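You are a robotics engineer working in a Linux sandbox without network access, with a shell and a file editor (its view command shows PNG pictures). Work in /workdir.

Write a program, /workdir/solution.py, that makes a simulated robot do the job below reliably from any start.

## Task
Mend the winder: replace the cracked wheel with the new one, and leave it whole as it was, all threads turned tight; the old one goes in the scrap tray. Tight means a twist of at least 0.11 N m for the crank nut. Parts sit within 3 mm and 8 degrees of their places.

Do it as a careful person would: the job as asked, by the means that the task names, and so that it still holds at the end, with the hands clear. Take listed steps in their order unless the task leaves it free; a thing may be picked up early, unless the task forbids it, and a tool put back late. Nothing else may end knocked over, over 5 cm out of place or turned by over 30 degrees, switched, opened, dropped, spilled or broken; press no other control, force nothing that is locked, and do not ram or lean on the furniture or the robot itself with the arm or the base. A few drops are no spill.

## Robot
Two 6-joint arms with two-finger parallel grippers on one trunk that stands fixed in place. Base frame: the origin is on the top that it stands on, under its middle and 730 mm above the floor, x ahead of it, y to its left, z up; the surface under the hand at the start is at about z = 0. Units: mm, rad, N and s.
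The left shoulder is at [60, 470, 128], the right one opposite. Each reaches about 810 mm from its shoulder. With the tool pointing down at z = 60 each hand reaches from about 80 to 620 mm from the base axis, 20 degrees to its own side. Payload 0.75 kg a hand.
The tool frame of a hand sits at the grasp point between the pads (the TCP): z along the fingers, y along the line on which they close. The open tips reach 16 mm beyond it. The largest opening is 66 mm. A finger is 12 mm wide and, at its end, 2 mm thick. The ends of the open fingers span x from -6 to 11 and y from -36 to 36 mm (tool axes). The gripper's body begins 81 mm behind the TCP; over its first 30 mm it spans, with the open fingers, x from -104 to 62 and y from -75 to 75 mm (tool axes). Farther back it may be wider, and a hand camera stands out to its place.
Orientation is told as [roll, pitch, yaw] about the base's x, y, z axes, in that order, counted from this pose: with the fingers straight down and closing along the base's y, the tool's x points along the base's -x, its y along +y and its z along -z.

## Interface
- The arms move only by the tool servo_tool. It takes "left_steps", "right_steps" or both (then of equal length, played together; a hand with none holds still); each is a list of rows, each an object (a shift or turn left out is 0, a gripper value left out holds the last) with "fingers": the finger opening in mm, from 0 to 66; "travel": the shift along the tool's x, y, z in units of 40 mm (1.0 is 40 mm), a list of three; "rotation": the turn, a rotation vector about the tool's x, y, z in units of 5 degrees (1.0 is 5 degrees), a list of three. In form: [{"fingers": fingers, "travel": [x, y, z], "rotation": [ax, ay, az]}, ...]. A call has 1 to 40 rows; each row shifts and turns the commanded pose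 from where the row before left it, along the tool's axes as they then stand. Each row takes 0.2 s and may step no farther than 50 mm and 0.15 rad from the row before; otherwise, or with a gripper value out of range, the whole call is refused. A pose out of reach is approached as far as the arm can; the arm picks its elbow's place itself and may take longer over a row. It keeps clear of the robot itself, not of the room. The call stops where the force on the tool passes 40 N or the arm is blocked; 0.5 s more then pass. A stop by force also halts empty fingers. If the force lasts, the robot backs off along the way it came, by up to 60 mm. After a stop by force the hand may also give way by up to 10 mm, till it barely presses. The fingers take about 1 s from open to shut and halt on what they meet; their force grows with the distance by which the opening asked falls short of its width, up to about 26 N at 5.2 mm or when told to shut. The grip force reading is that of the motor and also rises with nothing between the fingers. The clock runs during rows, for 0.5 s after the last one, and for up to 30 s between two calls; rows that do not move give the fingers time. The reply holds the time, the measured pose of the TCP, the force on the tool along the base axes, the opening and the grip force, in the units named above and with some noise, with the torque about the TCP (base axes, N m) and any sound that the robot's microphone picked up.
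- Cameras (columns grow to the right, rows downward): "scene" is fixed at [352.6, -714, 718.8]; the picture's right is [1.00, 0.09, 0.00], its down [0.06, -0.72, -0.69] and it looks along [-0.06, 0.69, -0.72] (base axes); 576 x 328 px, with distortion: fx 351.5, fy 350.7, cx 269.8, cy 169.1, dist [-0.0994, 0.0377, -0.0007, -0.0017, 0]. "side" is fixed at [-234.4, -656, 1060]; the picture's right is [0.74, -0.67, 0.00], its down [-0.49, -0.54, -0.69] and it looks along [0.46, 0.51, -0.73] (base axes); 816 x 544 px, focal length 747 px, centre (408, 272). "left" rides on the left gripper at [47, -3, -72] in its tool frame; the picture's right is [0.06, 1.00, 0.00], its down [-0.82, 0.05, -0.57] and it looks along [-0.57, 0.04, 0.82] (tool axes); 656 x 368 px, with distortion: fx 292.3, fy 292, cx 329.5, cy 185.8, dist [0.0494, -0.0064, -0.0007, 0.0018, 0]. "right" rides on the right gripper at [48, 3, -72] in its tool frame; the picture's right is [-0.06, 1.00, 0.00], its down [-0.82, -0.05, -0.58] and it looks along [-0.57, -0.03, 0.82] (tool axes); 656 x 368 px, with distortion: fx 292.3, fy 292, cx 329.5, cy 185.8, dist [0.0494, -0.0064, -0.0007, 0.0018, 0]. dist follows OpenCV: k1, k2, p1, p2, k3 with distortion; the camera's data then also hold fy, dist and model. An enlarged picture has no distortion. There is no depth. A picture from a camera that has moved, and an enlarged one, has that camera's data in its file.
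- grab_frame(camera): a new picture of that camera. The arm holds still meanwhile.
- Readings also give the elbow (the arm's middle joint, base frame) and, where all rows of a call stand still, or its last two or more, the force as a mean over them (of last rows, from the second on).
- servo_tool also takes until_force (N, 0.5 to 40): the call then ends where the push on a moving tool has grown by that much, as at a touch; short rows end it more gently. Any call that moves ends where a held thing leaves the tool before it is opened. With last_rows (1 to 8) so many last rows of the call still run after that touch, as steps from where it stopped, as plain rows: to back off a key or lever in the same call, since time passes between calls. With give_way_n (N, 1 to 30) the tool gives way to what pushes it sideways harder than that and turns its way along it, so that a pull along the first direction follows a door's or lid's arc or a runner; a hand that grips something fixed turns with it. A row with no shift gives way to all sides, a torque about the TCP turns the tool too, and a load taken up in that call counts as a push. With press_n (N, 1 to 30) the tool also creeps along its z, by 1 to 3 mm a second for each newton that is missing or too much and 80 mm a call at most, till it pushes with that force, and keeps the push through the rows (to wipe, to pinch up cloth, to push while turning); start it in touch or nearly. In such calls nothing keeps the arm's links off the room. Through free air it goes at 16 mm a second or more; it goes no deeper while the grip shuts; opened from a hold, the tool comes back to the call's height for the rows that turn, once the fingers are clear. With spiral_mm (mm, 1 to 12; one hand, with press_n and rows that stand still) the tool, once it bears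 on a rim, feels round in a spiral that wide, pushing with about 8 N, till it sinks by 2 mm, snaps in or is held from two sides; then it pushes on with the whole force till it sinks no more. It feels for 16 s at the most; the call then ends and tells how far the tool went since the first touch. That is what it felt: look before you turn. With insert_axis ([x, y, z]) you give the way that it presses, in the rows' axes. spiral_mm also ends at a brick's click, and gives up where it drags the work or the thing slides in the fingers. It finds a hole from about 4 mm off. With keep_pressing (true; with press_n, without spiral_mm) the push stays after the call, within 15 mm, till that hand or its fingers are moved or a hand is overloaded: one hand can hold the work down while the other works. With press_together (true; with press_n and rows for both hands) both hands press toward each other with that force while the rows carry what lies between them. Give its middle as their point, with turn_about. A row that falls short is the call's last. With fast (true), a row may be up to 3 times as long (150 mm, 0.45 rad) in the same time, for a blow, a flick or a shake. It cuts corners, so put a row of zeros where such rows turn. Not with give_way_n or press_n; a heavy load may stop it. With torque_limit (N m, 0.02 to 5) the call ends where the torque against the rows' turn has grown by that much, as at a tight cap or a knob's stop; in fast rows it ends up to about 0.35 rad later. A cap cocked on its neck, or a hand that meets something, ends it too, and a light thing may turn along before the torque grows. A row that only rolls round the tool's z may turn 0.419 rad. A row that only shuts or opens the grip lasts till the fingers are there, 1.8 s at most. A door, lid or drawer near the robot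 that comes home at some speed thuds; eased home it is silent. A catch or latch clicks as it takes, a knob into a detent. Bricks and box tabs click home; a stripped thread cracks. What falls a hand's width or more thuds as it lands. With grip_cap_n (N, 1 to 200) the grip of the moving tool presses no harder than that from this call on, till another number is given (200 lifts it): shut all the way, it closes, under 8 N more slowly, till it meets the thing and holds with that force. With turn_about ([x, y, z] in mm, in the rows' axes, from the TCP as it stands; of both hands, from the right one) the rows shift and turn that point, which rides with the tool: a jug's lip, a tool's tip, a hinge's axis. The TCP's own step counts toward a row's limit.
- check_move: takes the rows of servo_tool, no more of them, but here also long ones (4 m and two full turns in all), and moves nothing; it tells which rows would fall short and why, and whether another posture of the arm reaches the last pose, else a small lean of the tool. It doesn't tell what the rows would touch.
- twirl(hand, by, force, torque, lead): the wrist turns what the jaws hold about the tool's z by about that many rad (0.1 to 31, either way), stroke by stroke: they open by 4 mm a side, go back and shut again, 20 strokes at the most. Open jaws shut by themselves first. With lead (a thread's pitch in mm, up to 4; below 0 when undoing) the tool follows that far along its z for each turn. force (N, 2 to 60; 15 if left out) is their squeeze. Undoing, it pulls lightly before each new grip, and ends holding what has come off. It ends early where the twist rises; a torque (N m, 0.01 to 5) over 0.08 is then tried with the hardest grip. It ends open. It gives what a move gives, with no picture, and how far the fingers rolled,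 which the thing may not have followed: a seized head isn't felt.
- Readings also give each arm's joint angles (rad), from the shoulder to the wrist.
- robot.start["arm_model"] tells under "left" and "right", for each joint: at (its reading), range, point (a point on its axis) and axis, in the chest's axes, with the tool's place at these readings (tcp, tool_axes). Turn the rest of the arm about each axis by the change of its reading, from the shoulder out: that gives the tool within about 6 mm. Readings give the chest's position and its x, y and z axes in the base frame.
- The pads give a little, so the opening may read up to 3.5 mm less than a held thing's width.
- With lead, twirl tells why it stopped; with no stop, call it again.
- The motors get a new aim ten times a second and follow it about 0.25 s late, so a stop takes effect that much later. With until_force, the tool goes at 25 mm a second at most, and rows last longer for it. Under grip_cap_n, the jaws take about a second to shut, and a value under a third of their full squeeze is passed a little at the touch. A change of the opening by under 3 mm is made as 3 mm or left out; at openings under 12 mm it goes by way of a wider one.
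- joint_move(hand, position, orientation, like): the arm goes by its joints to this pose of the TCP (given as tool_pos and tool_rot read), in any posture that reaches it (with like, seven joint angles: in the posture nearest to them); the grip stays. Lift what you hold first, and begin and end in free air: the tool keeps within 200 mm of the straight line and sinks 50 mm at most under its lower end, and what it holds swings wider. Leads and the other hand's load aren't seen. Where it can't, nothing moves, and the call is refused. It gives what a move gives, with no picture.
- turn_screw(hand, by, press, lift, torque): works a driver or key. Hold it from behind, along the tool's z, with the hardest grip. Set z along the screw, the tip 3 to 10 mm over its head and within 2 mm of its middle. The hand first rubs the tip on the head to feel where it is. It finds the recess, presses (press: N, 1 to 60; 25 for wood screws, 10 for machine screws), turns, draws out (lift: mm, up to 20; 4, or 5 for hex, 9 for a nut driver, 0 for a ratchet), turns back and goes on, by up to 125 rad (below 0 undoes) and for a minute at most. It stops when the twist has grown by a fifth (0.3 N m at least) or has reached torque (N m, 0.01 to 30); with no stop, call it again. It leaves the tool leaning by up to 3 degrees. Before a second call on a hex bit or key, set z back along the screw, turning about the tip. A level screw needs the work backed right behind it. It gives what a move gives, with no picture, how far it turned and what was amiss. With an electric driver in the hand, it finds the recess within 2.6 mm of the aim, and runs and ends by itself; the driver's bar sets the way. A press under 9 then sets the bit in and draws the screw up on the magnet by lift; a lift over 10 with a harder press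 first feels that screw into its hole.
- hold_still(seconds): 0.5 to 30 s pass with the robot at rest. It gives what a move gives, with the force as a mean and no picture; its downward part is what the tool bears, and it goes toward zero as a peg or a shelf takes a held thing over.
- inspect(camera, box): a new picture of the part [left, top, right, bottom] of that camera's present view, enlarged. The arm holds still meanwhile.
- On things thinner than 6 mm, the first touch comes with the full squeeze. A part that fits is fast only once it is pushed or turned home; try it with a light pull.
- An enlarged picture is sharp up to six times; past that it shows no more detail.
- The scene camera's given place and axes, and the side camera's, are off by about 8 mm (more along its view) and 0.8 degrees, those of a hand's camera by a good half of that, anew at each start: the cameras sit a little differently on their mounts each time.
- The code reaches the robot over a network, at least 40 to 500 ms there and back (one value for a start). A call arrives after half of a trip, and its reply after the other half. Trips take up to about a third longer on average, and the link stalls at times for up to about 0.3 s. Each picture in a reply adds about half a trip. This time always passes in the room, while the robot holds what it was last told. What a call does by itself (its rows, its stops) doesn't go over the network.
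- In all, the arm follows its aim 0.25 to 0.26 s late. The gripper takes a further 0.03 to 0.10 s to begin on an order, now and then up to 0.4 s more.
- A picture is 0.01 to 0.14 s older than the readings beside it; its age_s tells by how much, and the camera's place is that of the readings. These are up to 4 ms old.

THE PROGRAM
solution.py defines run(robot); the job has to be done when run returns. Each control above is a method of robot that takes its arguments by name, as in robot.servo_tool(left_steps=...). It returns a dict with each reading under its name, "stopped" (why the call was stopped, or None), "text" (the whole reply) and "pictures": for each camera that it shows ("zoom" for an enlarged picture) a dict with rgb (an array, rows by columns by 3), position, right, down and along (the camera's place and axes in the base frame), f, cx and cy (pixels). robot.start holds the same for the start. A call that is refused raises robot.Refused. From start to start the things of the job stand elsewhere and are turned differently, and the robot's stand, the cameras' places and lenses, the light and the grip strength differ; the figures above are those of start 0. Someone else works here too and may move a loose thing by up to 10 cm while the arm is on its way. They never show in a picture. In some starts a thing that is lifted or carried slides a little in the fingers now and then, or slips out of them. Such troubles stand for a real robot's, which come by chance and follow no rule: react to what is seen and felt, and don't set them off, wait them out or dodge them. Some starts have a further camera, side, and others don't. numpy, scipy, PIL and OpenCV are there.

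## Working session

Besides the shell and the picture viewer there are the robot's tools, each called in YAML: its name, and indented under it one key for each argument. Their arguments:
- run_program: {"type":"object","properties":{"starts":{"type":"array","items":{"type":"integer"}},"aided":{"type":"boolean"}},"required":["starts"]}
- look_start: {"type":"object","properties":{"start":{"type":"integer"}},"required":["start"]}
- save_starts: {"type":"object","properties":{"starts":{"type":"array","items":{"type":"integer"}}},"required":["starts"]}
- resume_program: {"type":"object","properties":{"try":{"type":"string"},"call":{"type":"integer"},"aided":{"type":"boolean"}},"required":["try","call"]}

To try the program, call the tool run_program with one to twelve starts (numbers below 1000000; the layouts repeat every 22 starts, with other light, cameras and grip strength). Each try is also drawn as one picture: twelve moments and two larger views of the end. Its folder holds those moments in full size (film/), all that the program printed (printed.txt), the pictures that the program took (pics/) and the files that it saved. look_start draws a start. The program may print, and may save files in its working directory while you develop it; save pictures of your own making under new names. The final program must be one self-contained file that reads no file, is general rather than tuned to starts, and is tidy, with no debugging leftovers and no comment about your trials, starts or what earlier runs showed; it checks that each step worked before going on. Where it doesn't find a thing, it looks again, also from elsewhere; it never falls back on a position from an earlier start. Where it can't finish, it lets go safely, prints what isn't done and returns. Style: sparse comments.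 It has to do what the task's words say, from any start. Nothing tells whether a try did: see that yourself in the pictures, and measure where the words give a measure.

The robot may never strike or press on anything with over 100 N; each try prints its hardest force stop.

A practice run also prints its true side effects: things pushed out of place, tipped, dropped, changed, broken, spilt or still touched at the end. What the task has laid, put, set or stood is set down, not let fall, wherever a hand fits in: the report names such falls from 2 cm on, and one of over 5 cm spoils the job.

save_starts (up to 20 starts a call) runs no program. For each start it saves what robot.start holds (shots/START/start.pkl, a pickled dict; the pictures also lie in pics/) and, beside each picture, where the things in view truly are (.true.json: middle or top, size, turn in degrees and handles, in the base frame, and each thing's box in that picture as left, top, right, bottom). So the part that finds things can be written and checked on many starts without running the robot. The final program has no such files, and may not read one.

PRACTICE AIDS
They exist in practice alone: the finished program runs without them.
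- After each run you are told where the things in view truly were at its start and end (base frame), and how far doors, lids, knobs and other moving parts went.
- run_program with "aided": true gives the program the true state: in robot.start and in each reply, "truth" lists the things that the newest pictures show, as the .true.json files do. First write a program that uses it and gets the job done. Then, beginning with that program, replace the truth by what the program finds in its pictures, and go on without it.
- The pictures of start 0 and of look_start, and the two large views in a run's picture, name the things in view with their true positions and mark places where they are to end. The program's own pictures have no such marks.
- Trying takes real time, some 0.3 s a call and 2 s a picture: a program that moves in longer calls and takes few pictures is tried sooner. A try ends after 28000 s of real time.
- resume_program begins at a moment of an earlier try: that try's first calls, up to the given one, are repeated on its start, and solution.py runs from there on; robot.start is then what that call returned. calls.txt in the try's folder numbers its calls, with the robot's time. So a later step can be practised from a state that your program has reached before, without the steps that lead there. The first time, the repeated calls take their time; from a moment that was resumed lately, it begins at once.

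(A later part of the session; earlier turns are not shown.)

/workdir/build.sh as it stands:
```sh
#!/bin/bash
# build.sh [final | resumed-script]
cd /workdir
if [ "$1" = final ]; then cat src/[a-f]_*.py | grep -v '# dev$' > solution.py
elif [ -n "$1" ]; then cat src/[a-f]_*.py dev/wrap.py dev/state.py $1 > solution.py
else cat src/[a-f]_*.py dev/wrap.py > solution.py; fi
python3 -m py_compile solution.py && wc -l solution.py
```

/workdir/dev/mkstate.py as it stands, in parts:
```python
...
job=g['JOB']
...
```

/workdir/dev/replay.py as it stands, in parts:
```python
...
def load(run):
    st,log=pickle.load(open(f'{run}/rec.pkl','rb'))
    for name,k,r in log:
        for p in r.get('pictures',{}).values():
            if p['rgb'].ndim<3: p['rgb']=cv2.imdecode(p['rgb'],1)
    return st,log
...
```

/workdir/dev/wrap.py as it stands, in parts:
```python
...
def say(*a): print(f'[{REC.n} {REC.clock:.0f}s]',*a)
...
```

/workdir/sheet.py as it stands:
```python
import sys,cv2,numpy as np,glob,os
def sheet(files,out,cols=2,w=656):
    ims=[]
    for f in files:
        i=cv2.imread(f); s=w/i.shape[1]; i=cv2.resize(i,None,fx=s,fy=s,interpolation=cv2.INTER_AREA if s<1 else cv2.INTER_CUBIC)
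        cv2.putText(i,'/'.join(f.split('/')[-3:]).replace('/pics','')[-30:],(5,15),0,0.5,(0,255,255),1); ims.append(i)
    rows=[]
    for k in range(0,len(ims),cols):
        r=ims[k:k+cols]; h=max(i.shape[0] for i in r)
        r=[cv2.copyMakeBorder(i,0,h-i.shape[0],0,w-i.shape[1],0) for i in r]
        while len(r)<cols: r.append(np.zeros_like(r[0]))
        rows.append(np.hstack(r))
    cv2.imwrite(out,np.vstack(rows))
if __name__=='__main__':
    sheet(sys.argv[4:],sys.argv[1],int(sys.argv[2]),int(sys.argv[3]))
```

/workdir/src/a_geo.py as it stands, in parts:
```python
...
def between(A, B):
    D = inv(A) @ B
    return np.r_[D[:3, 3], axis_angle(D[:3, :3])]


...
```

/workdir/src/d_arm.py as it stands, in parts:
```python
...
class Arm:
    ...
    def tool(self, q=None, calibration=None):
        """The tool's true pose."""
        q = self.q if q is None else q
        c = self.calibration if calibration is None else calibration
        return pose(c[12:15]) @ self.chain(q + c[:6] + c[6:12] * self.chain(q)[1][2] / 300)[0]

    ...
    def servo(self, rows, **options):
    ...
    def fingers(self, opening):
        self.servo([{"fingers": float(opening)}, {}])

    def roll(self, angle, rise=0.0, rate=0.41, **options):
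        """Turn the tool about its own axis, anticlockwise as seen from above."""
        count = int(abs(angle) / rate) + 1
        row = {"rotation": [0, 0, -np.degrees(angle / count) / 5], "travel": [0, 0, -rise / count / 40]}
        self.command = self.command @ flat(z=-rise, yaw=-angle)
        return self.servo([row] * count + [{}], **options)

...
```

```bash
cd /workdir && grep -v "  winder \[" runs/017_start4/printed.txt | cut -c1-170 | awk 'NR<=75'; grep -c slip runs/017_start4/printed.txt; wc -l runs/017_start4/printed.txt
```

```text
[111 210s] candidate 0.9873889 207.65803351672935 -15.0 0.0
[111 210s] see cracked wheel: n 140 share 0.95 d [-0.   1.8 -3.6] [-2.6  0.3  0.4] sd [0.2 0.2 0.5] [0.4 0.4 6.2]
[111 210s]     cracked wheel [209.6  -3.9   0.1] yaw -0.0 tip [0.1 0.5] | tool [192.5 -30.2 181.4] yaw 89.6 tip [-0.3 -3. ]
[114 214s] see cracked wheel: n 113 share 0.97 d [ 1.2 -0.   1.6] [0.1 0.3 0. ] sd [0.1 0.1 0.2] [0.2 0.2 6.2]
[114 214s]     cracked wheel [209.9  -2.3   0.6] yaw 90.0 tip [0. 0.] | tool [210.7  -3.9  81.9] yaw 89.9 tip [-0.2 -0.3]
[119 221s] pick [-0.71  0.12  0.45 -0.   -0.    0.  ]
[123 231s] see held cracked wheel: n 103 share 1.00 d [-0.  -0.1 -0. ] [-0.2 -0.2 -0. ] sd [0.1 0.1 0.1] [0.2 0.2 0.6]
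[123 231s]     grip [ 1.  -0.1 31. ] yaw -0.0 tip [-0.1 -0.2]
[124 231s] see tray: n 0 share 0.00 d [0. 0. 0.] [-0.  0.  0.] sd [20.3 21.3  3. ] [0.8 0.8 7.3]
[127 236s] see held cracked wheel: n 88 share 0.94 d [ 0.5 -0.1  1. ] [-0.1 -1.7 -0. ] sd [0.1 0.1 0.1] [0.2 0.2 1.7]
[127 236s]     grip [ 1.4 -0.1 29.9] yaw -0.0 tip [ 1.7 -0.3]
[129 240s] set down [ 385.7 -183.5   14.4] yaw 8.3 tip [-0.3 -0.3]
[134 250s] candidate 1.3250613 310.0 320.0 0.0
[134 250s] see new wheel: n 143 share 0.99 d [-2.3 -0.4  2.3] [-0.2 -0.1 -1.3] sd [0.2 0.3 0.6] [0.4 0.4 5.8]
[134 250s]     new wheel [306.9 319.7   8.6] yaw -1.2 tip [0.  0.1] | tool [338.8 357.5 172. ] yaw -90.0 tip [ 0.4 -0.2]
[137 256s] see new wheel: n 125 share 0.97 d [-0.2  1.3  0. ] [-0.   0.1 -0. ] sd [0.1 0.1 0.2] [0.2 0.2 5.9]
[137 256s]     new wheel [307.8 320.5   8.7] yaw -48.7 tip [ 0. -0.] | tool [309.  318.1  91.4] yaw 41.4 tip [0.  0.1]
[138 256s] see new wheel: n 46 share 1.00 d [ 0.1 -0.  -0.1] [ 0.   0.1 -0. ] sd [0.1 0.1 0.2] [0.1 0.1 5.9]
[138 256s]     new wheel [307.8 320.3   8.7] yaw -48.7 tip [ 0. -0.] | tool [309.  318.   91.4] yaw 41.4 tip [-0.   0.1]
[138 256s] boss -44.0 2.8662704414946187
[140 260s] see new wheel: n 124 share 0.97 d [-0.1 -0.1  0.1] [-0.  0. -0.] sd [0.1 0.1 0.2] [0.2 0.2 5.9]
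[140 260s]     new wheel [307.8 320.4   8.7] yaw -92.7 tip [ 0. -0.] | tool [309.7 320.9  89.3] yaw -2.8 tip [-0.  -0.1]
[141 260s] see new wheel: n 41 share 1.00 d [ 0.1 -0.  -0. ] [0. 0. 0.] sd [0.1 0.1 0.2] [0.1 0.1 5.9]
[141 260s]     new wheel [307.8 320.3   8.7] yaw -92.7 tip [ 0. -0.] | tool [309.7 320.9  89.3] yaw -2.8 tip [-0.  -0.1]
[141 260s] boss -0.9999999999999887 2.9708472004319444
[144 265s] pick [-0.05  0.12 -0.54 -0.    0.    0.  ]
[148 273s] see held new wheel: n 114 share 1.00 d [-0.   0.4  0.2] [ 0.2  0.  -0. ] sd [0.1 0.1 0.1] [0.1 0.2 0.1]
[148 273s]     grip [ 0.   1.7 31.9] yaw 89.9 tip [-0.   0.2]
[148 273s] boss in hand (np.float64(-0.03490658503988664), np.float64(2.021487925567239))
[149 273s] see winder: n 68 share 0.98 d [ 0.1  0.5 -1.2] [0.2 0.1 0.2] sd [0.6 0.4 0.7] [0.2 0.1 0.5]
[152 279s] slip [ 0.2 -0.1 46.4] yaw -0.1 tip [ 0.2 -0.1] wanted 46.2 [-0.6, -0.2, 0.0]
[153 281s] slip [ 0.5  1.1 38.3] yaw -0.0 tip [ 0.1 -0.3] wanted 40.4 [-1.7, 2.2, -0.3]
[154 283s] slip [ 0.5  1.1 31.7] yaw -0.0 tip [ 0.1 -0.3] wanted 32.3 [0.8, 1.7, 0.8]
[155 285s] slip [ 0.6  1.5 24.3] yaw 0.0 tip [ 0.1 -0.3] wanted 25.7 [-0.8, 1.7, 0.1]
[156 287s] slip [ 0.5  1.6 18.5] yaw 0.1 tip [-0.  -0.1] wanted 18.3 [0.5, 1.1, 0.2]
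[157 289s] slip [ 0.6  1.4 12.5] yaw 0.2 tip [-0.  -0.1] wanted 12.5 [-0.7, 1.8, 1.9]
[158 291s] slip [0.6 1.4 6. ] yaw 0.1 tip [ 0.1 -0.1] wanted 6.5 [0.7, 0.8, 0.4]
[159 292s] slip [0.9 1.7 1.2] yaw 0.3 tip [-0.1 -0.4] wanted -0.0 [-1.0, 2.6, 7.5]
[160 294s] slip [0.9 1.6 1.2] yaw 0.1 tip [-0.1 -0.3] wanted -1 [0.3, 1.7, 9.1]
[161 295s] slip [0.9 1.5 1.2] yaw 0.1 tip [-0.2 -0.1] wanted -1 [-0.2, 2.6, 8.9]
[162 296s] slip [0.9 1.5 1.2] yaw -0.0 tip [-0.2 -0.1] wanted -1 [-2.9, 3.6, 3.3]
[163 298s] slip [0.8 1.4 1.2] yaw -0.0 tip [-0.1 -0.1] wanted -1 [-2.5, 4.1, 4.0]
[164 299s] slip [0.9 1.3 1.2] yaw 0.1 tip [-0.2 -0. ] wanted -1 [-0.9, 1.5, 6.8]
[165 300s] slip [0.9 1.3 1.3] yaw 0.1 tip [-0.2 -0. ] wanted -1 [-2.7, 4.2, 4.5]
[166 302s] slip [0.9 1.3 1.2] yaw -0.0 tip [-0.2 -0. ] wanted -1 [-3.1, 4.8, 5.5]
[167 303s] slip [0.9 1.3 1.3] yaw -0.0 tip [-0.2 -0. ] wanted -1 [-2.4, 3.7, 4.3]
[168 304s] slip [0.9 1.2 1.2] yaw 0.1 tip [-0.2 -0. ] wanted -1 [-2.1, 4.6, 4.0]
[169 306s] slip [1.  1.2 1.2] yaw -0.0 tip [-0.2 -0. ] wanted -1 [-2.0, 4.2, 3.5]
[170 307s] slip [1.  1.2 1.2] yaw -0.0 tip [-0.2 -0. ] wanted -1 [-2.2, 4.1, 4.0]
[171 308s] slip [1.  1.1 1.2] yaw -0.0 tip [-0.2 -0. ] wanted -1 [-1.5, 3.8, 1.4]
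[172 310s] slip [0.9 1.1 1.2] yaw -0.0 tip [-0.1 -0. ] wanted -1 [-2.4, 4.9, 3.7]
[173 311s] slip [0.9 1.1 1.2] yaw -0.0 tip [-0.1 -0. ] wanted -1 [-1.9, 3.2, 7.8]
[174 312s] slip [0.9 1.  1.2] yaw 0.1 tip [-0.1 -0. ] wanted -1 [-0.1, 2.8, 5.0]
[175 314s] slip [0.9 1.  1.2] yaw 0.1 tip [-0.1 -0. ] wanted -1 [0.7, 1.2, 6.7]
[176 315s] slip [0.9 1.  1.2] yaw -0.0 tip [-0.1  0. ] wanted -1 [0.0, 1.5, 8.0]
[177 316s] slip [1.  1.  1.2] yaw -0.0 tip [-0.1  0. ] wanted -1 [-1.9, 3.8, 4.7]
[178 317s] slip [1.1 0.8 1.3] yaw 0.2 tip [-0.1 -0. ] wanted -1 [-1.1, 2.1, 8.8]
[179 319s] slip [1.2 0.8 1.3] yaw 0.2 tip [-0.1  0. ] wanted -1 [0.0, 1.7, 7.5]
[180 320s] slip [1.1 0.8 1.3] yaw 0.1 tip [-0.1  0. ] wanted -1 [-0.5, 1.1, 5.8]
[181 321s] slip [1.1 0.8 1.3] yaw 0.1 tip [-0.1 -0. ] wanted -1 [-0.1, 1.5, 5.6]
[182 323s] slip [1.1 0.7 1.3] yaw -0.0 tip [-0.1  0.1] wanted -1 [-0.3, 2.2, 4.6]
[183 324s] slip [1.2 0.7 1.3] yaw 0.2 tip [-0.2 -0. ] wanted -1 [0.1, 1.2, 5.9]
[184 325s] slip [1.2 0.7 1.3] yaw 0.1 tip [-0.2 -0. ] wanted -1 [0.3, 2.5, 4.3]
[185 327s] slip [1.1 0.7 1.3] yaw -0.0 tip [-0.1 -0. ] wanted -1 [-1.5, 2.8, 5.0]
[186 328s] slip [1.2 0.7 1.3] yaw 0.2 tip [-0.2 -0. ] wanted -1 [0.7, 2.0, 7.9]
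[187 329s] slip [1.1 0.6 1.3] yaw 0.1 tip [-0.1  0. ] wanted -1 [0.3, 1.4, 7.8]
[188 330s] slip [1.2 0.6 1.3] yaw 0.3 tip [-0.2 -0. ] wanted -1 [-0.9, 1.2, 6.6]
[189 332s] slip [1.1 0.6 1.3] yaw 0.1 tip [-0.1  0. ] wanted -1 [0.7, 1.5, 7.9]
[190 333s] slip [1.1 0.6 1.3] yaw -0.0 tip [-0.1  0. ] wanted -1 [1.6, -1.3, 8.4]
[191 334s] slip [1.1 0.5 1.3] yaw 0.1 tip [-0.1  0.1] wanted -1 [-0.2, 1.1, 5.9]
[192 336s] slip [1.1 0.5 1.3] yaw 0.2 tip [-0.1  0.1] wanted -1 [-0.4, 1.4, 6.3]
[193 337s] slip [1.2 0.5 1.3] yaw 0.1 tip [-0.2 -0. ] wanted -1 [-1.0, 2.4, 5.8]
[194 338s] slip [1.1 0.5 1.3] yaw -0.1 tip [-0.1  0.1] wanted -1 [0.9, 0.7, 5.4]
[195 340s] slip [1.1 0.5 1.3] yaw -0.0 tip [-0.1  0.1] wanted -1 [-0.4, 1.2, 6.5]
[196 341s] slip [1.1 0.4 1.3] yaw -0.0 tip [-0.1  0.1] wanted -1 [0.1, 0.4, 5.5]
542
643 runs/017_start4/printed.txt
```

View /workdir/runs/017_start4/film.png

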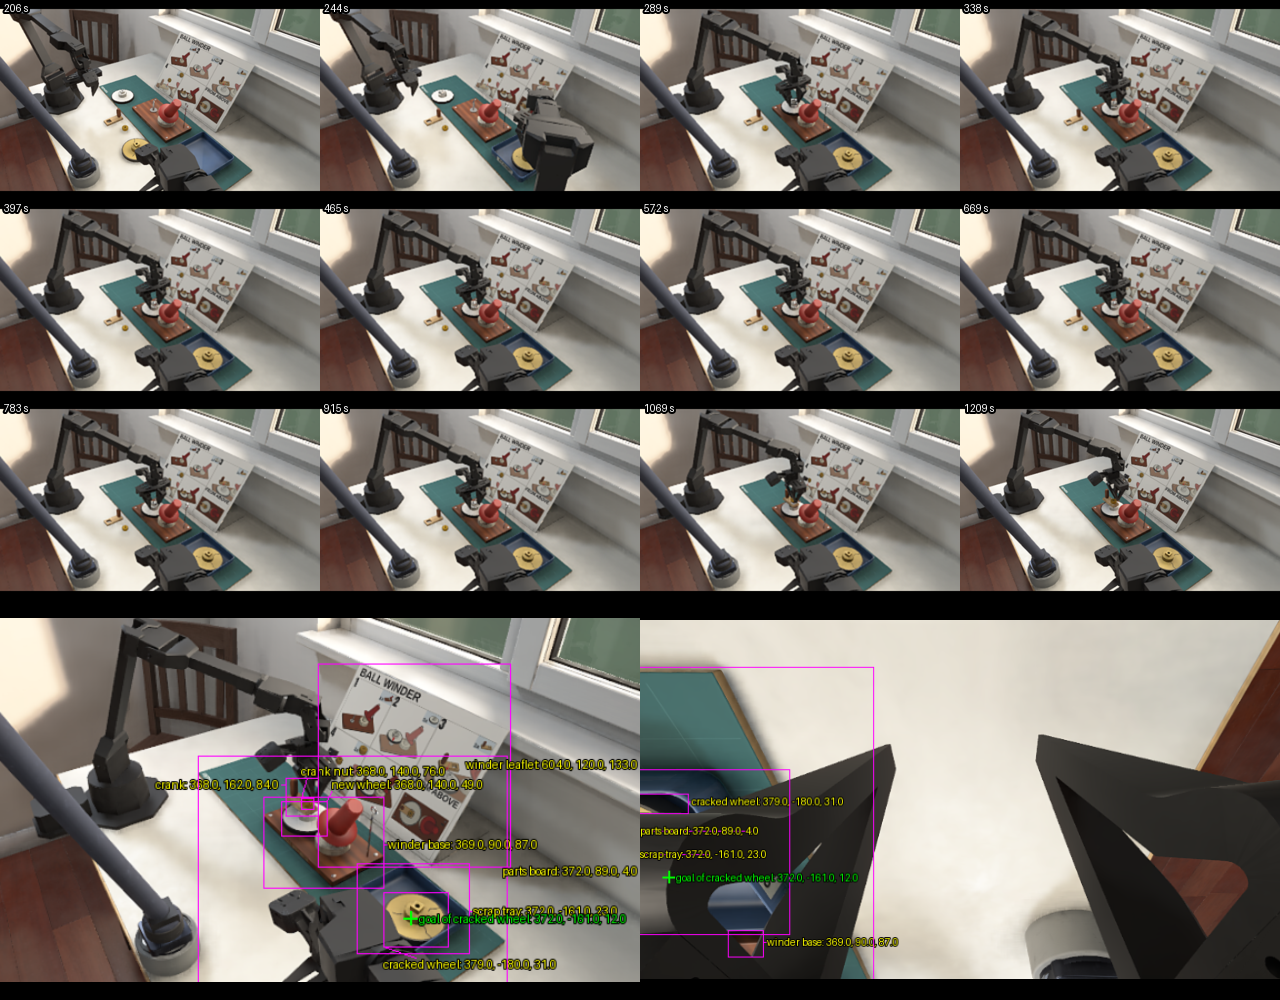

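```bash
cd /workdir && grep -v "  winder \[" runs/017_start4/printed.txt | cut -c1-170 | tail -112 | head -82; cat runs/017_start4/printed.txt | grep -n "wanted 46" | head; python3 - <<'E'
import json,glob,collections
c=collections.defaultdict(list)
for f in glob.glob('shots/*/pics/*.true.json'):
    for t in json.load(open(f))['things']:
        if 'centre' in t: c[t['name']].append((int(f.split('/')[1]),tuple(t['centre']),tuple(t['size'])))
for k,v in c.items():
    if k not in('new wheel','crank','crank nut','cracked wheel','winder base','scrap tray','parts board','winder leaflet'): print(k,sorted(set(v)))
E
```

```text
[648 935s] slip [0.4 0.4 0.9] yaw 0.1 tip [-0.1  0. ] wanted -1 [-0.4, -0.3, 6.1]
[649 936s] slip [0.4 0.4 0.9] yaw 0.1 tip [-0.1  0. ] wanted -1 [0.3, 0.6, 8.1]
[650 938s] slip [0.5 0.3 0.9] yaw 0.1 tip [-0.2  0.1] wanted -1 [0.7, -1.6, 8.1]
[651 939s] slip [0.4 0.4 1. ] yaw 0.1 tip [-0.1  0. ] wanted -1 [-1.6, 3.5, -0.9]
[652 940s] slip [0.4 0.  0.9] yaw 0.1 tip [-0.1  0.1] wanted -1 [0.5, 0.3, 5.3]
[653 941s] slip [ 0.7 -0.1  0.9] yaw 0.1 tip [-0.2  0.1] wanted -1 [-0.1, 0.7, 4.3]
[654 943s] slip [0.5 0.1 0.9] yaw -0.0 tip [-0.1  0. ] wanted -1 [-1.1, 1.0, 1.8]
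[655 944s] slip [0.5 0.1 0.9] yaw -0.0 tip [-0.1  0. ] wanted -1 [2.0, -1.7, 7.7]
[656 945s] slip [0.5 0.1 0.9] yaw -0.0 tip [-0.1  0. ] wanted -1 [1.0, -0.7, 6.7]
[657 947s] slip [0.6 0.1 0.9] yaw -0.0 tip [-0.2  0. ] wanted -1 [0.0, 0.2, 5.8]
[658 948s] slip [ 0.7 -0.1  0.9] yaw -0.0 tip [-0.2  0.1] wanted -1 [0.2, 0.3, 5.3]
[659 949s] slip [0.4 0.1 0.9] yaw -0.0 tip [-0.1  0. ] wanted -1 [-1.3, 1.0, 1.9]
[660 951s] slip [0.5 0.3 0.9] yaw -0.0 tip [-0.2  0. ] wanted -1 [2.0, -1.7, 8.1]
[661 952s] slip [0.6 0.  0.9] yaw -0.0 tip [-0.2  0.1] wanted -1 [-0.9, 1.7, 5.9]
[662 953s] slip [0.4 0.2 0.9] yaw -0.0 tip [-0.1  0. ] wanted -1 [-1.6, 2.0, 2.1]
[663 955s] slip [0.5 0.1 0.9] yaw -0.0 tip [-0.1  0. ] wanted -1 [-0.1, 0.5, 8.6]
[664 956s] slip [0.6 0.1 0.9] yaw -0.0 tip [-0.2  0. ] wanted -1 [0.1, 0.2, 6.8]
[665 957s] slip [ 0.7 -0.2  0.9] yaw -0.0 tip [-0.2  0.1] wanted -1 [0.0, 1.3, 6.0]
[666 958s] slip [0.4 0.1 0.9] yaw -0.0 tip [-0.1  0. ] wanted -1 [-1.4, 0.1, 1.9]
[667 960s] slip [ 0.6 -0.2  0.9] yaw -0.0 tip [-0.2  0.1] wanted -1 [1.3, 0.1, 6.4]
[668 961s] slip [0.4 0.2 0.9] yaw -0.0 tip [-0.1  0. ] wanted -1 [-1.3, 0.1, 1.9]
[669 962s] slip [ 0.7 -0.2  0.9] yaw -0.0 tip [-0.2  0.1] wanted -1 [1.1, -1.8, 7.3]
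[670 964s] slip [0.4 0.2 0.9] yaw -0.0 tip [-0.1  0. ] wanted -1 [-1.0, 1.0, 1.7]
[671 965s] slip [ 0.7 -0.1  0.9] yaw -0.0 tip [-0.2  0. ] wanted -1 [0.5, 0.3, 5.9]
[672 966s] slip [ 0.7 -0.2  0.9] yaw -0.0 tip [-0.2  0.3] wanted -1 [1.1, 0.1, 9.6]
[673 968s] slip [ 0.5 -0.1  0.9] yaw -0.0 tip [-0.1  0.3] wanted -1 [-0.8, 1.8, 2.9]
[674 969s] slip [0.5 0.  0.9] yaw 0.1 tip [-0.1  0.1] wanted -1 [-1.2, 1.8, 4.2]
[675 970s] slip [ 0.7 -0.1  0.9] yaw 0.1 tip [-0.2  0.1] wanted -1 [-0.2, -0.1, 9.1]
[676 972s] slip [ 0.6 -0.1  0.9] yaw 0.1 tip [-0.2  0.1] wanted -1 [-0.1, 0.2, 2.2]
[677 973s] slip [ 0.7 -0.1  0.9] yaw 0.1 tip [-0.2  0.1] wanted -1 [-0.7, 1.9, 4.7]
[678 974s] slip [ 0.7 -0.1  0.9] yaw -0.0 tip [-0.2  0.1] wanted -1 [-0.7, 1.5, 4.6]
[679 976s] slip [ 0.5 -0.1  0.9] yaw -0.0 tip [-0.1  0.1] wanted -1 [-1.2, 0.5, 4.2]
[680 977s] slip [ 0.7 -0.1  0.9] yaw -0.0 tip [-0.2  0.1] wanted -1 [0.3, -0.8, 9.6]
[681 978s] slip [ 0.7 -0.1  0.9] yaw -0.0 tip [-0.2  0.1] wanted -1 [-0.2, 2.1, 2.7]
[682 980s] slip [0.6 0.  0.9] yaw 0.1 tip [-0.2  0.1] wanted -1 [-1.1, 0.8, 4.3]
[683 981s] slip [0.6 0.  0.9] yaw 0.1 tip [-0.2  0.1] wanted -1 [-0.3, 1.3, 4.0]
[684 982s] slip [0.6 0.  0.9] yaw 0.1 tip [-0.2  0.1] wanted -1 [-2.2, 2.6, 3.5]
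[685 983s] slip [0.4 0.  0.9] yaw 0.1 tip [-0.1  0.1] wanted -1 [-1.4, 1.0, 1.4]
[686 985s] slip [0.5 0.  0.9] yaw 0.1 tip [-0.2  0.1] wanted -1 [1.5, -1.6, 8.1]
[687 986s] slip [0.5 0.1 0.9] yaw 0.1 tip [-0.2  0.1] wanted -1 [-2.3, 2.6, 3.1]
[688 987s] slip [0.4 0.1 0.9] yaw 0.1 tip [-0.1  0.1] wanted -1 [-3.2, 3.4, 3.3]
[689 989s] slip [0.6 0.  0.8] yaw 0.1 tip [-0.2  0.1] wanted -1 [1.1, 0.1, 9.7]
[692 992s] see winder: n 149 share 0.98 d [ 0.2 -0.3  1.4] [-0.1 -0.1  0.2] sd [0.1 0.1 0.2] [0.2 0.1 0.2]
[693 992s] boss 0.0 2.2450869801253406
[696 998s] see crank: n 110 share 0.92 d [ 0.4 -1.2 -1. ] [-0.   0.2  0.9] sd [0.1 0.1 0.4] [0.3 0.3 0.1]
[696 998s]     crank [176.3 199.2  -0.4] yaw -89.1 tip [-0.  -0.1] | tool [188.2 199.7  71.6] yaw -0.2 tip [-0.3  0.5]
[700 1004s] pick [-0.38 -0.02 -0.53  0.   -0.   -0.  ]
[704 1013s] see held crank: n 89 share 0.90 d [-0.  1. -0.] [ 0.6 -0.1  0.1] sd [0.1 0.2 0.4] [0.4 0.4 0.1]
[704 1013s]     grip [ 0.   9.1 18.5] yaw 89.8 tip [-0.1  0.6]
[706 1015s] see winder: n 127 share 1.00 d [-0.8 -0.3  0.6] [-0.1 -0.1 -0.3] sd [0.1 0.2 0.3] [0.2 0.2 0.2]
[715 1026s] slip [0.8 0.7 7.4] yaw -0.1 tip [-0.5  0.1] wanted 7.6 [1.4, -0.5, 1.9]
[716 1028s] slip [1.1 0.8 1.7] yaw -0.1 tip [-0.5  0.3] wanted 1.4 [1.3, -1.8, 2.0]
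[717 1030s] slip [ 0.8  1.2 -0.7] yaw -0.0 tip [-0.1  0.1] wanted -1 [-1.9, 2.5, 0.0]
[721 1033s] see winder: n 128 share 1.00 d [ 0.3  0.1 -0.1] [-0.  -0.1 -0.1] sd [0.1 0.2 0.2] [0.2 0.2 0.3]
[722 1033s] see crank: n 95 share 0.87 d [ 0.1  0.3 -1.1] [-1.8 -0.3  0.1] sd [0.1 0.2 0.6] [0.6 0.4 0.2]
[722 1033s]     crank [359.2 136.3  57. ] yaw -1.0 tip [-0.2  1.9] | tool [358.1 146.6 130.7] yaw 88.9 tip [-0.   0.6]
[725 1043s] see nut: n 87 share 0.91 d [-0.   0.2 -0.9] [-0.1  0.2 -0. ] sd [0.2 0.1 0.3] [0.3 0.3 5.8]
[725 1043s]     nut [212.5 124.6  -0.4] yaw -90.0 tip [ 0.  -0.1] | tool [213.5 125.4  72.2] yaw -89.9 tip [-0.3  0.3]
[727 1046s] pick [ 0.34  0.1  -0.36 -0.01 -0.   -0.  ]
[731 1053s] see held nut: n 69 share 0.90 d [-0.3  0.2 -0. ] [0.4 0.1 0. ] sd [0.3 0.1 0.3] [0.4 0.5 0.1]
[731 1053s]     grip [-0.4 -0.  18.6] yaw 0.2 tip [-0.3  0.4]
[732 1053s] see winder: n 138 share 0.95 d [ 1.1 -1.1  0.5] [-0.1 -0.2  0.4] sd [0.1 0.2 0.2] [0.1 0.2 0.1]
[740 1065s] slip [ 0.5 -0.2  0.3] yaw 0.2 tip [0.1 0.1] wanted 1.5 [0.5, 0.8, 0.8]
[742 1070s] pull 0.2 [0.4, 0.4, -9.6]
[746 1076s] see nut: n 89 share 0.93 d [ 0.8 -0.5 -0.1] [0. 0. 0.] sd [0.1 0.1 0.2] [0.2 0.2 1. ]
[746 1076s]     nut [359.5 136.   74.2] yaw 95.1 tip [0. 0.] | tool [358.7 136.1  92. ] yaw 95.9 tip [-0.2 -0.5]
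[753 1084s] grip [-1.2  0.  19.9] yaw -0.1 tip [0.2 0.2]
[758 1094s] see nut: n 87 share 0.91 d [0.1 0.  0.2] [0. 0. 0.] sd [0.1 0.  0.2] [0.2 0.2 1. ]
[758 1094s]     nut [359.4 136.2  73.5] yaw 95.1 tip [0. 0.] | tool [359.8 136.6  93.7] yaw 96.1 tip [ 0.  -0.1]
[758 1094s] grip [ 0.4 -0.4 20.2] yaw 1.1 tip [-0.1  0. ]
[763 1105s] see nut: n 89 share 0.93 d [-0.1 -0.2  0.1] [-0.  0.  0.] sd [0.1 0.  0.1] [0.2 0.2 1. ]
[763 1105s]     nut [359.6 136.2  72.8] yaw 95.1 tip [0. 0.] | tool [360.2 136.2  92.4] yaw 96.1 tip [-0.2  0.1]
[763 1105s] grip [-0.1 -0.6 19.7] yaw 1.1 tip [0.1 0.2]
[768 1115s] see nut: n 88 share 0.92 d [-0.1  0.  -0.2] [-0.  0. -0.] sd [0.1 0.  0.1] [0.2 0.2 1. ]
[768 1115s]     nut [359.6 136.1  71.8] yaw 95.1 tip [0. 0.] | tool [360.1 136.1  91.6] yaw 96.0 tip [0.  0.1]
[768 1115s] grip [-0.  -0.5 19.8] yaw 1.0 tip [ 0.1 -0. ]
[773 1125s] see nut: n 89 share 0.93 d [-0.2  0.1  0. ] [-0.  0.  0.] sd [0.1 0.  0.1] [0.1 0.1 1. ]
[773 1125s]     nut [359.5 135.9  71.1] yaw 95.1 tip [0. 0.] | tool [360.2 135.8  90.8] yaw 96.4 tip [-0.1  0.1]
[773 1125s] grip [-0.3 -0.7 19.7] yaw 1.4 tip [0.1 0.1]
[778 1136s] see nut: n 90 share 0.94 d [ 0.1 -0.1 -0.1] [0. 0. 0.] sd [0.1 0.  0.1] [0.1 0.1 1. ]
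[778 1136s]     nut [359.6 136.1  70.1] yaw 95.1 tip [0. 0.] | tool [360.2 136.   89.8] yaw 95.9 tip [-0.1  0.1]
[778 1136s] grip [-0.2 -0.7 19.6] yaw 0.8 tip [0.1 0.1]
32:[152 279s] slip [ 0.2 -0.1 46.4] yaw -0.1 tip [ 0.2 -0.1] wanted 46.2 [-0.6, -0.2, 0.0]
thread reel [(35, (277.0, -490.0, 21.0), (32.0, 32.0, 42.0))]
```

```bash
cd /workdir && sed -n 15,24p runs/012_start4/calls.txt; python3 dev/mkstate.py runs/012_start4 21; cat > dev/r1.py <<'E'
def resumed(job):
    arm = job.left
    def tq(tag):
        ts = [arm.reply[arm.name + '_torque'][2]]
        for _ in range(2):
            arm.servo([{}]); ts.append(arm.reply[arm.name + '_torque'][2])
        say(tag, round(arm.q[5], 3), np.degrees(between(arm.command, arm.told)[5]).round(2), ts, round(np.mean(ts), 3), arm.gap, arm.reply[arm.name + '_force'], arm.tool()[:3, 3].round(1))
    tq('start')
    print(arm.reply['text'])
    for i in range(14):
        arm.roll(0.07); tq('undo')
    for i in range(24):
        arm.roll(-0.07); tq('do')
        if arm.reply[arm.name + '_torque'][2] > 0.25: break
    arm.fingers(32)
    tq('open')
E
./build.sh dev/r1.py; python3 sheet.py pics/a.png 2 760 $(ls runs/017_start4/pics/*.png | sed -n 4,7p); ls runs/017_start4/pics/*.png | head -8
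```

```text
15 29.5 s servo_tool
16 31.4 s servo_tool
17 31.6 s inspect
18 33.0 s servo_tool
19 34.1 s servo_tool
20 35.2 s servo_tool
21 36.5 s servo_tool
22 40.0 s servo_tool
23 41.3 s servo_tool
24 44.8 s servo_tool
state at 21 ['left', 'right', 'board', 'winder', 'nut', 'crank', 'old_wheel', 'new_wheel', 'tray', 'mounted', 'nut_arm', 'calibrated']
1377 solution.py
runs/017_start4/pics/142_right.png
runs/017_start4/pics/145_right.png
runs/017_start4/pics/156_zoom.png
runs/017_start4/pics/157_right.png
runs/017_start4/pics/160_zoom.png
runs/017_start4/pics/168_left.png
runs/017_start4/pics/171_left.png
runs/017_start4/pics/173_zoom.png
```

resume_program:
  try: "012_start4"
  call: 21

```text
start 4: the program ran to its end; ended at 135 s after 101 calls; force stops 0; side effects: none; picture: runs/018_start4/film.png
truly, at the start (base frame, mm): new wheel middle [317.0, 324.0, 27.0], turned 179.0 degrees; crank middle [372.0, 162.0, 84.0], turned 90.0 degrees; crank nut middle [372.0, 140.0, 76.0], turned -90.0 degrees; cracked wheel middle [372.0, 140.0, 49.0], turned -90.0 degrees; scrap tray top [372.0, -160.0, 12.0], turned -90.0 degrees; winder base middle [372.0, 90.0, 87.0], turned -90.0 degrees; scrap tray middle [372.0, -160.0, 23.0], turned -90.0 degrees; parts board middle [372.0, 90.0, 4.0], turned -90.0 degrees; winder leaflet middle [604.0, 120.0, 133.0], turned -88.0 degrees
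truly, at the end (base frame, mm): new wheel middle [317.0, 324.0, 27.0], turned 179.0 degrees; crank middle [372.0, 163.0, 84.0], turned 90.0 degrees; crank nut middle [372.0, 140.0, 76.0], turned -90.0 degrees; cracked wheel middle [372.0, 140.0, 49.0], turned -90.0 degrees; scrap tray top [372.0, -160.0, 12.0], turned -90.0 degrees; winder base middle [372.0, 90.0, 87.0], turned -90.0 degrees; parts board middle [372.0, 90.0, 4.0], turned -90.0 degrees; winder leaflet middle [604.0, 120.0, 133.0], turned -88.0 degrees; scrap tray middle [372.0, -160.0, 23.0], turned -90.0 degrees
9] -0.083 24.5 [1.0, -1.1, 1.2] [362.  136.1  89.4]
[47 62s] undo -1.955 0.45 [-0.04, -0.07, -0.03] -0.047 24.5 [0.9, -0.2, 1.3] [362.  136.1  89.4]
[50 65s] undo -1.887 0.56 [-0.05, -0.07, -0.04] -0.053 24.5 [1.5, -1.3, 0.3] [362.  136.   89.4]
[53 68s] undo -1.815 0.45 [-0.07, -0.07, -0.08] -0.073 24.5 [1.7, -0.4, 1.6] [362.  136.   89.4]
[56 71s] undo -1.746 0.45 [-0.07, -0.06, -0.08] -0.07 24.5 [0.9, -0.1, 1.7] [362.  136.   89.5]
[59 74s] undo -1.674 0.39 [-0.09, -0.05, -0.05] -0.063 24.5 [0.9, -0.9, 1.1] [362.  136.   89.5]
[62 76s] undo -1.605 0.39 [-0.05, -0.08, -0.06] -0.063 24.5 [1.2, 0.2, 2.0] [362.  136.   89.5]
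[65 79s] undo -1.534 0.39 [-0.04, -0.03, -0.07] -0.047 24.5 [1.1, -1.5, 0.3] [362.  136.   89.5]
[68 82s] do -1.591 -0.41 [0.05, 0.06, 0.07] 0.06 24.5 [-0.3, 1.6, 0.1] [362.  136.1  89.5]
[71 85s] do -1.663 -0.24 [0.08, 0.03, 0.03] 0.047 24.5 [-0.1, 0.4, 0.7] [362.  136.1  89.4]
[74 88s] do -1.733 -0.24 [0.04, 0.04, 0.1] 0.06 24.5 [0.6, -1.1, 2.6] [361.9 136.1  89.4]
[77 91s] do -1.803 -0.24 [0.08, 0.04, 0.06] 0.06 24.5 [0.4, -1.4, 1.1] [361.9 136.1  89.5]
[80 94s] do -1.873 -0.24 [0.09, 0.03, 0.08] 0.067 24.5 [0.9, -0.6, 1.4] [361.9 136.2  89.4]
[83 97s] do -1.94 -0.47 [0.06, 0.09, 0.06] 0.07 24.5 [0.4, -0.2, 1.5] [361.8 136.2  89.5]
[86 100s] do -2.01 -0.42 [0.09, 0.05, 0.05] 0.063 24.5 [1.3, -0.6, 1.0] [361.8 136.2  89.4]
[89 103s] do -2.087 -0.08 [0.06, 0.05, 0.04] 0.05 24.5 [-0.3, 0.7, 0.2] [361.8 136.3  89.3]
[92 106s] do -2.158 -0.08 [0.08, 0.1, 0.05] 0.077 24.2 [-0.6, 0.9, 1.4] [361.8 136.3  89.4]
[95 108s] do -2.228 -0.03 [-0.01, 0.02, 0.0] 0.003 23.2 [0.2, 0.9, 0.2] [362.4 136.3  89.3]
[98 111s] do -2.296 -0.25 [0.07, 0.07, 0.04] 0.06 23.2 [0.3, 1.0, 0.9] [362.1 136.3  89.4]
[101 114s] do -2.363 -0.43 [0.13, 0.11, 0.1] 0.113 23.2 [-1.8, 0.5, 0.6] [362.  136.3  89.4]
[104 117s] do -2.431 -0.49 [0.16, 0.15, 0.15] 0.153 23.2 [-1.6, 0.2, 0.0] [362.  136.3  89.4]
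[107 120s] do -2.499 -0.61 [0.19, 0.19, 0.15] 0.177 23.2 [-1.2, 0.7, 0.0] [362.  136.4  89.4]
[110 123s] do -2.565 -0.9 [0.19, 0.16, 0.17] 0.173 23.2 [-0.6, 0.5, 0.5] [362.  136.4  89.3]
[113 126s] do -2.635 -0.91 [0.23, 0.24, 0.18] 0.217 23.2 [-0.8, 0.6, 0.8] [362.  136.4  89.3]
[116 129s] do -2.707 -0.85 [0.25, 0.23, 0.21] 0.23 23.2 [-1.3, 0.5, 0.6] [362.1 136.5  89.3]
[119 132s] do -2.776 -0.85 [0.35, 0.32, 0.32] 0.33 23.2 [-1.5, 0.1, 0.1] [362.  136.6  89.3]
[122 135s] open -2.793 0.06 [0.04, 0.02, 0.02] 0.027 32.2 [0.0, -1.8, 0.1] [362.6 135.8  89. ]
[122 135s] cpu 0
```

View /workdir/pics/a.png

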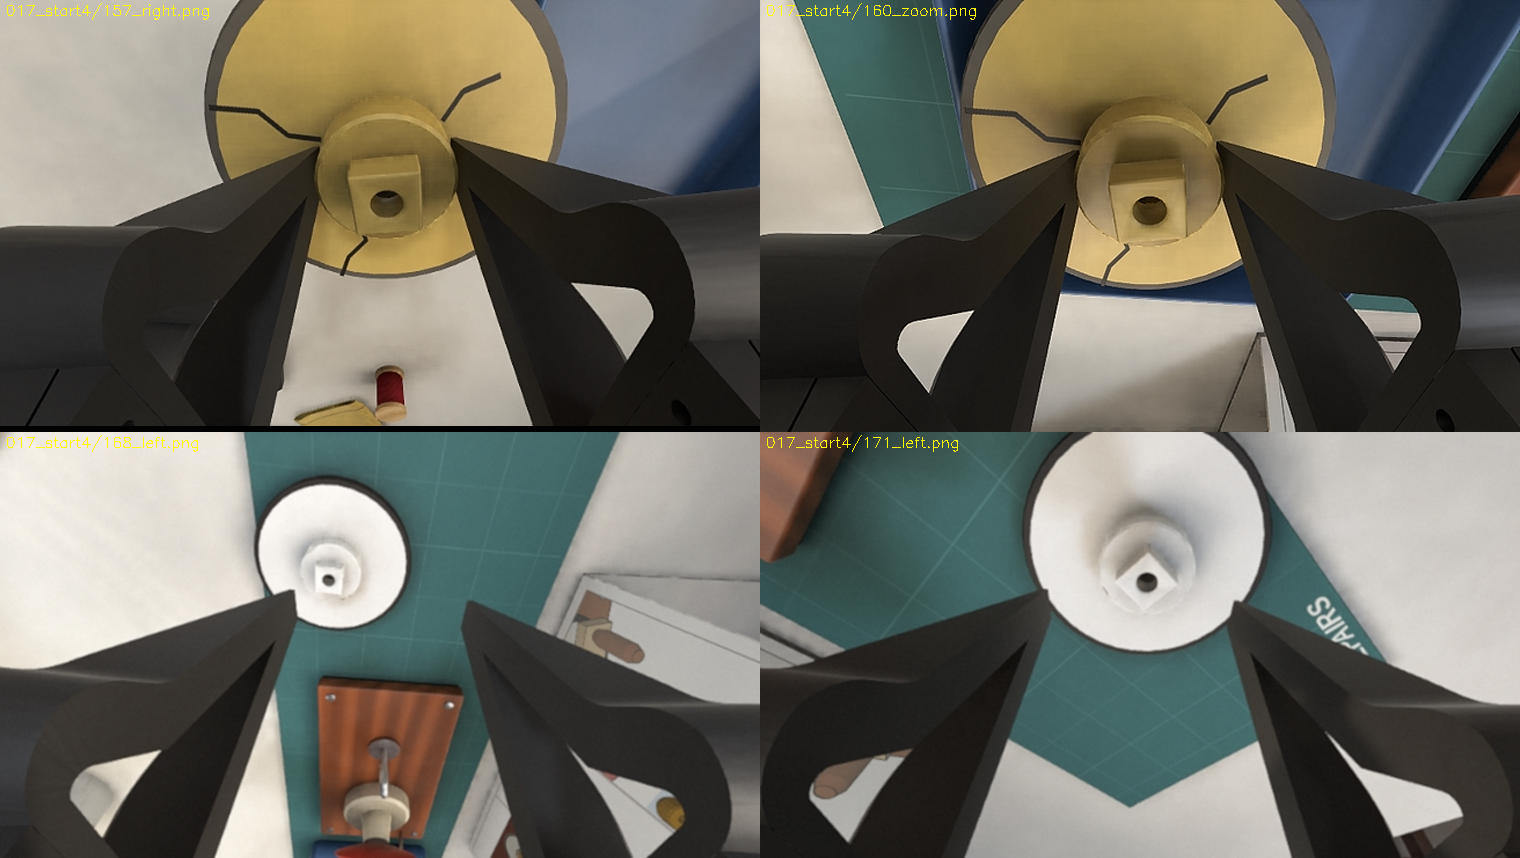

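```bash
cd /workdir && head -32 runs/018_start4/printed.txt | cut -c1-200
```

```text
[23 38s] start -2.513 0.13 [-0.04, -0.06, -0.09] -0.063 24.5 [2.1, -1.0, 4.2] [362.2 136.2  89.3]
clock: 38.4
left_tool_pos: [370.2, 134.4, 87.7]
left_tool_rot: [0.002, 0.051, 2.923]
left_force: [2.1, -1.0, 4.2]
left_mean force: [1.36, -1.39, 4.36]
left_torque: [0.15, 0.12, -0.09]
left_finger_gap: 24.5
left_grasp_force: 32.0
left_joint angles: [0.838, 0.375, 0.0, 1.531, -0.031, 1.196, -2.513]
left_elbow: [171.0, 346.8, 385.1]
right_tool_pos: [125.2, -289.8, 106.1]
right_tool_rot: [-0.002, -0.005, 1.578]
right_force: [-0.2, 0.4, -0.5]
right_mean force: [-0.07, 0.2, 0.56]
right_torque: [-0.02, -0.02, -0.02]
right_finger_gap: 66.0
right_grasp_force: 0.1
right_joint angles: [1.223, -0.482, 0.0, 2.447, 0.0, 1.169, -0.356]
right_elbow: [31.1, -551.0, 422.1]
left joints allow a turn about the tool's z of: [0.524, -5.585]
chest position: [0.1, -0.1, 128.0]
chest axes: [[1.0, 0.0, 0.0001], [0.0, 1.0, 0.0], [-0.0001, 0.0, 1.0]]
[26 41s] undo -2.448 0.54 [-0.21, -0.22, -0.19] -0.207 24.5 [1.2, 0.7, 0.7] [362.2 136.2  89.4]
[29 44s] undo -2.383 0.83 [-0.25, -0.23, -0.2] -0.227 24.5 [1.8, -0.1, 1.1] [362.1 136.2  89.4]
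[32 47s] undo -2.308 0.55 [-0.18, -0.17, -0.17] -0.173 24.5 [0.3, 0.7, 0.9] [362.1 136.2  89.4]
[35 50s] undo -2.236 0.49 [-0.13, -0.15, -0.12] -0.133 24.5 [0.9, 0.4, 1.2] [362.1 136.1  89.4]
[38 53s] undo -2.17 0.72 [-0.11, -0.11, -0.14] -0.12 24.5 [0.2, -0.9, 0.7] [362.1 136.1  89.4]
[41 56s] undo -2.094 0.38 [-0.11, -0.15, -0.03] -0.097 24.5 [1.6, 0.5, 1.7] [362.1 136.1  89.4]
[44 59s] undo -2.026 0.44 [-0.09, -0.07, -0.09] -0.083 24.5 [1.0, -1.1, 1.2] [362.  136.1  89.4]
[47 62s] undo -1.955 0.45 [-0.04, -0.07, -0.03] -0.047 24.5 [0.9, -0.2, 1.3] [362.  136.1  89.4]
[50 65s] undo -1.887 0.56 [-0.05, -0.07, -0.04] -0.053 24.5 [1.5, -1.3, 0.3] [362.  136.   89.4]
```

```bash
cd /workdir; stat -c '%y %n' runs/01[3-8]*/printed.txt runs/01[3-8]*/solution.py | cut -c12-19,36- ; python3 - <<'E'
import json,glob
seen={}
for i in range(22):
    T={}
    for f in glob.glob(f'shots/{i}/pics/*.true.json'):
        for t in json.load(open(f))['things']:
            if 'centre' in t: T[t['name']]=t
    a=T['crank nut']['centre'] if 'crank nut' in T else T['cracked wheel']['centre']
    w=T['new wheel']; l=T['winder leaflet']
    print(i,a[:2],'wheel',w['centre'][:2],[round(w['centre'][k]-a[k]) for k in (0,1)],w['yaw'],'leaflet',[round(l['centre'][k]-a[k]) for k in (0,1)],l['yaw'],l['size'])
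E
```

```text
19:10:24 runs/013_start4/printed.txt
19:12:39 runs/014_start4/printed.txt
19:14:25 runs/015_start4/printed.txt
19:15:51 runs/016_start4/printed.txt
19:51:02 runs/017_start4/printed.txt
19:57:05 runs/018_start4/printed.txt
19:05:53 runs/013_start4/solution.py
19:11:26 runs/014_start4/solution.py
19:13:29 runs/015_start4/solution.py
19:15:13 runs/016_start4/solution.py
19:16:58 runs/017_start4/solution.py
19:53:45 runs/018_start4/solution.py
0 [372.0, -10.0] wheel [375.0, 227.0] [3, 237] 173.0 leaflet [260, -31] -89.0 [420.0, 193.0, 265.0]
1 [272.0, -10.0] wheel [294.0, 231.0] [22, 241] -88.0 leaflet [250, -55] -88.0 [420.0, 193.0, 265.0]
2 [372.0, 90.0] wheel [350.0, 287.0] [-22, 197] -155.0 leaflet [235, -13] -90.0 [420.0, 193.0, 265.0]
3 [372.0, 90.0] wheel [451.0, 308.0] [79, 218] -136.0 leaflet [267, -50] -90.0 [420.0, 193.0, 265.0]
4 [372.0, 140.0] wheel [317.0, 324.0] [-55, 184] 179.0 leaflet [232, -20] -88.0 [420.0, 193.0, 265.0]
5 [322.0, 40.0] wheel [301.0, 231.0] [-21, 191] -156.0 leaflet [233, -35] -90.0 [420.0, 193.0, 265.0]
6 [322.0, 40.0] wheel [267.0, 213.0] [-55, 173] 151.0 leaflet [248, -49] -86.0 [420.0, 193.0, 265.0]
7 [322.0, 40.0] wheel [268.0, 235.0] [-54, 195] 80.0 leaflet [257, 2] -93.0 [420.0, 193.0, 265.0]
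8 [322.0, 40.0] wheel [328.0, 229.0] [6, 189] -108.0 leaflet [248, -67] -96.0 [420.0, 193.0, 265.0]
9 [372.0, 90.0] wheel [383.0, 305.0] [11, 215] -94.0 leaflet [238, -60] -91.0 [420.0, 193.0, 265.0]
10 [322.0, 40.0] wheel [298.0, 229.0] [-24, 189] -103.0 leaflet [249, -7] -94.0 [420.0, 193.0, 265.0]
11 [322.0, 40.0] wheel [328.0, 247.0] [6, 207] 178.0 leaflet [254, -82] -86.0 [420.0, 193.0, 265.0]
12 [372.0, 90.0] wheel [376.0, 267.0] [4, 177] 132.0 leaflet [246, -38] -89.0 [420.0, 193.0, 265.0]
13 [372.0, 140.0] wheel [423.0, 361.0] [51, 221] 55.0 leaflet [255, -60] -91.0 [420.0, 193.0, 265.0]
14 [372.0, 140.0] wheel [334.0, 318.0] [-38, 178] 135.0 leaflet [232, -5] -88.0 [420.0, 193.0, 265.0]
15 [372.0, -10.0] wheel [348.0, 177.0] [-24, 187] 17.0 leaflet [258, -43] -88.0 [420.0, 193.0, 265.0]
16 [322.0, 40.0] wheel [381.0, 214.0] [59, 174] -112.0 leaflet [264, -53] -91.0 [420.0, 193.0, 265.0]
17 [322.0, -10.0] wheel [408.0, 163.0] [86, 173] -175.0 leaflet [267, -50] -90.0 [420.0, 193.0, 265.0]
18 [322.0, 40.0] wheel [366.0, 304.0] [44, 264] -147.0 leaflet [243, -87] -91.0 [420.0, 193.0, 265.0]
19 [372.0, 140.0] wheel [443.0, 328.0] [71, 188] 21.0 leaflet [260, -9] -92.0 [420.0, 193.0, 265.0]
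20 [322.0, 90.0] wheel [383.0, 332.0] [61, 242] -24.0 leaflet [243, -78] -91.0 [420.0, 193.0, 265.0]
21 [372.0, 90.0] wheel [379.0, 295.0] [7, 205] -39.0 leaflet [238, 2] -91.0 [420.0, 193.0, 265.0]
```

```bash
cd /workdir && ls runs/017_start4/ov; python3 sheet.py pics/a.png 3 520 runs/017_start4/ov/149_winder.jpg runs/017_start4/ov/692_winder.jpg runs/017_start4/ov/704_held_crank.jpg runs/017_start4/ov/706_winder.jpg runs/017_start4/ov/722_crank.jpg runs/017_start4/ov/732_winder.jpg runs/017_start4/ov/731_held_nut.jpg runs/017_start4/ov/783_nut.jpg runs/017_start4/ov/725_nut.jpg
```

```text
111_cracked_wheel.jpg
114_cracked_wheel.jpg
123_held_cracked_wheel.jpg
124_tray.jpg
127_held_cracked_wheel.jpg
134_new_wheel.jpg
137_new_wheel.jpg
138_new_wheel.jpg
140_new_wheel.jpg
141_new_wheel.jpg
148_held_new_wheel.jpg
149_winder.jpg
692_winder.jpg
696_crank.jpg
704_held_crank.jpg
706_winder.jpg
721_winder.jpg
722_crank.jpg
725_nut.jpg
731_held_nut.jpg
732_winder.jpg
746_nut.jpg
758_nut.jpg
763_nut.jpg
768_nut.jpg
773_nut.jpg
778_nut.jpg
783_nut.jpg
```

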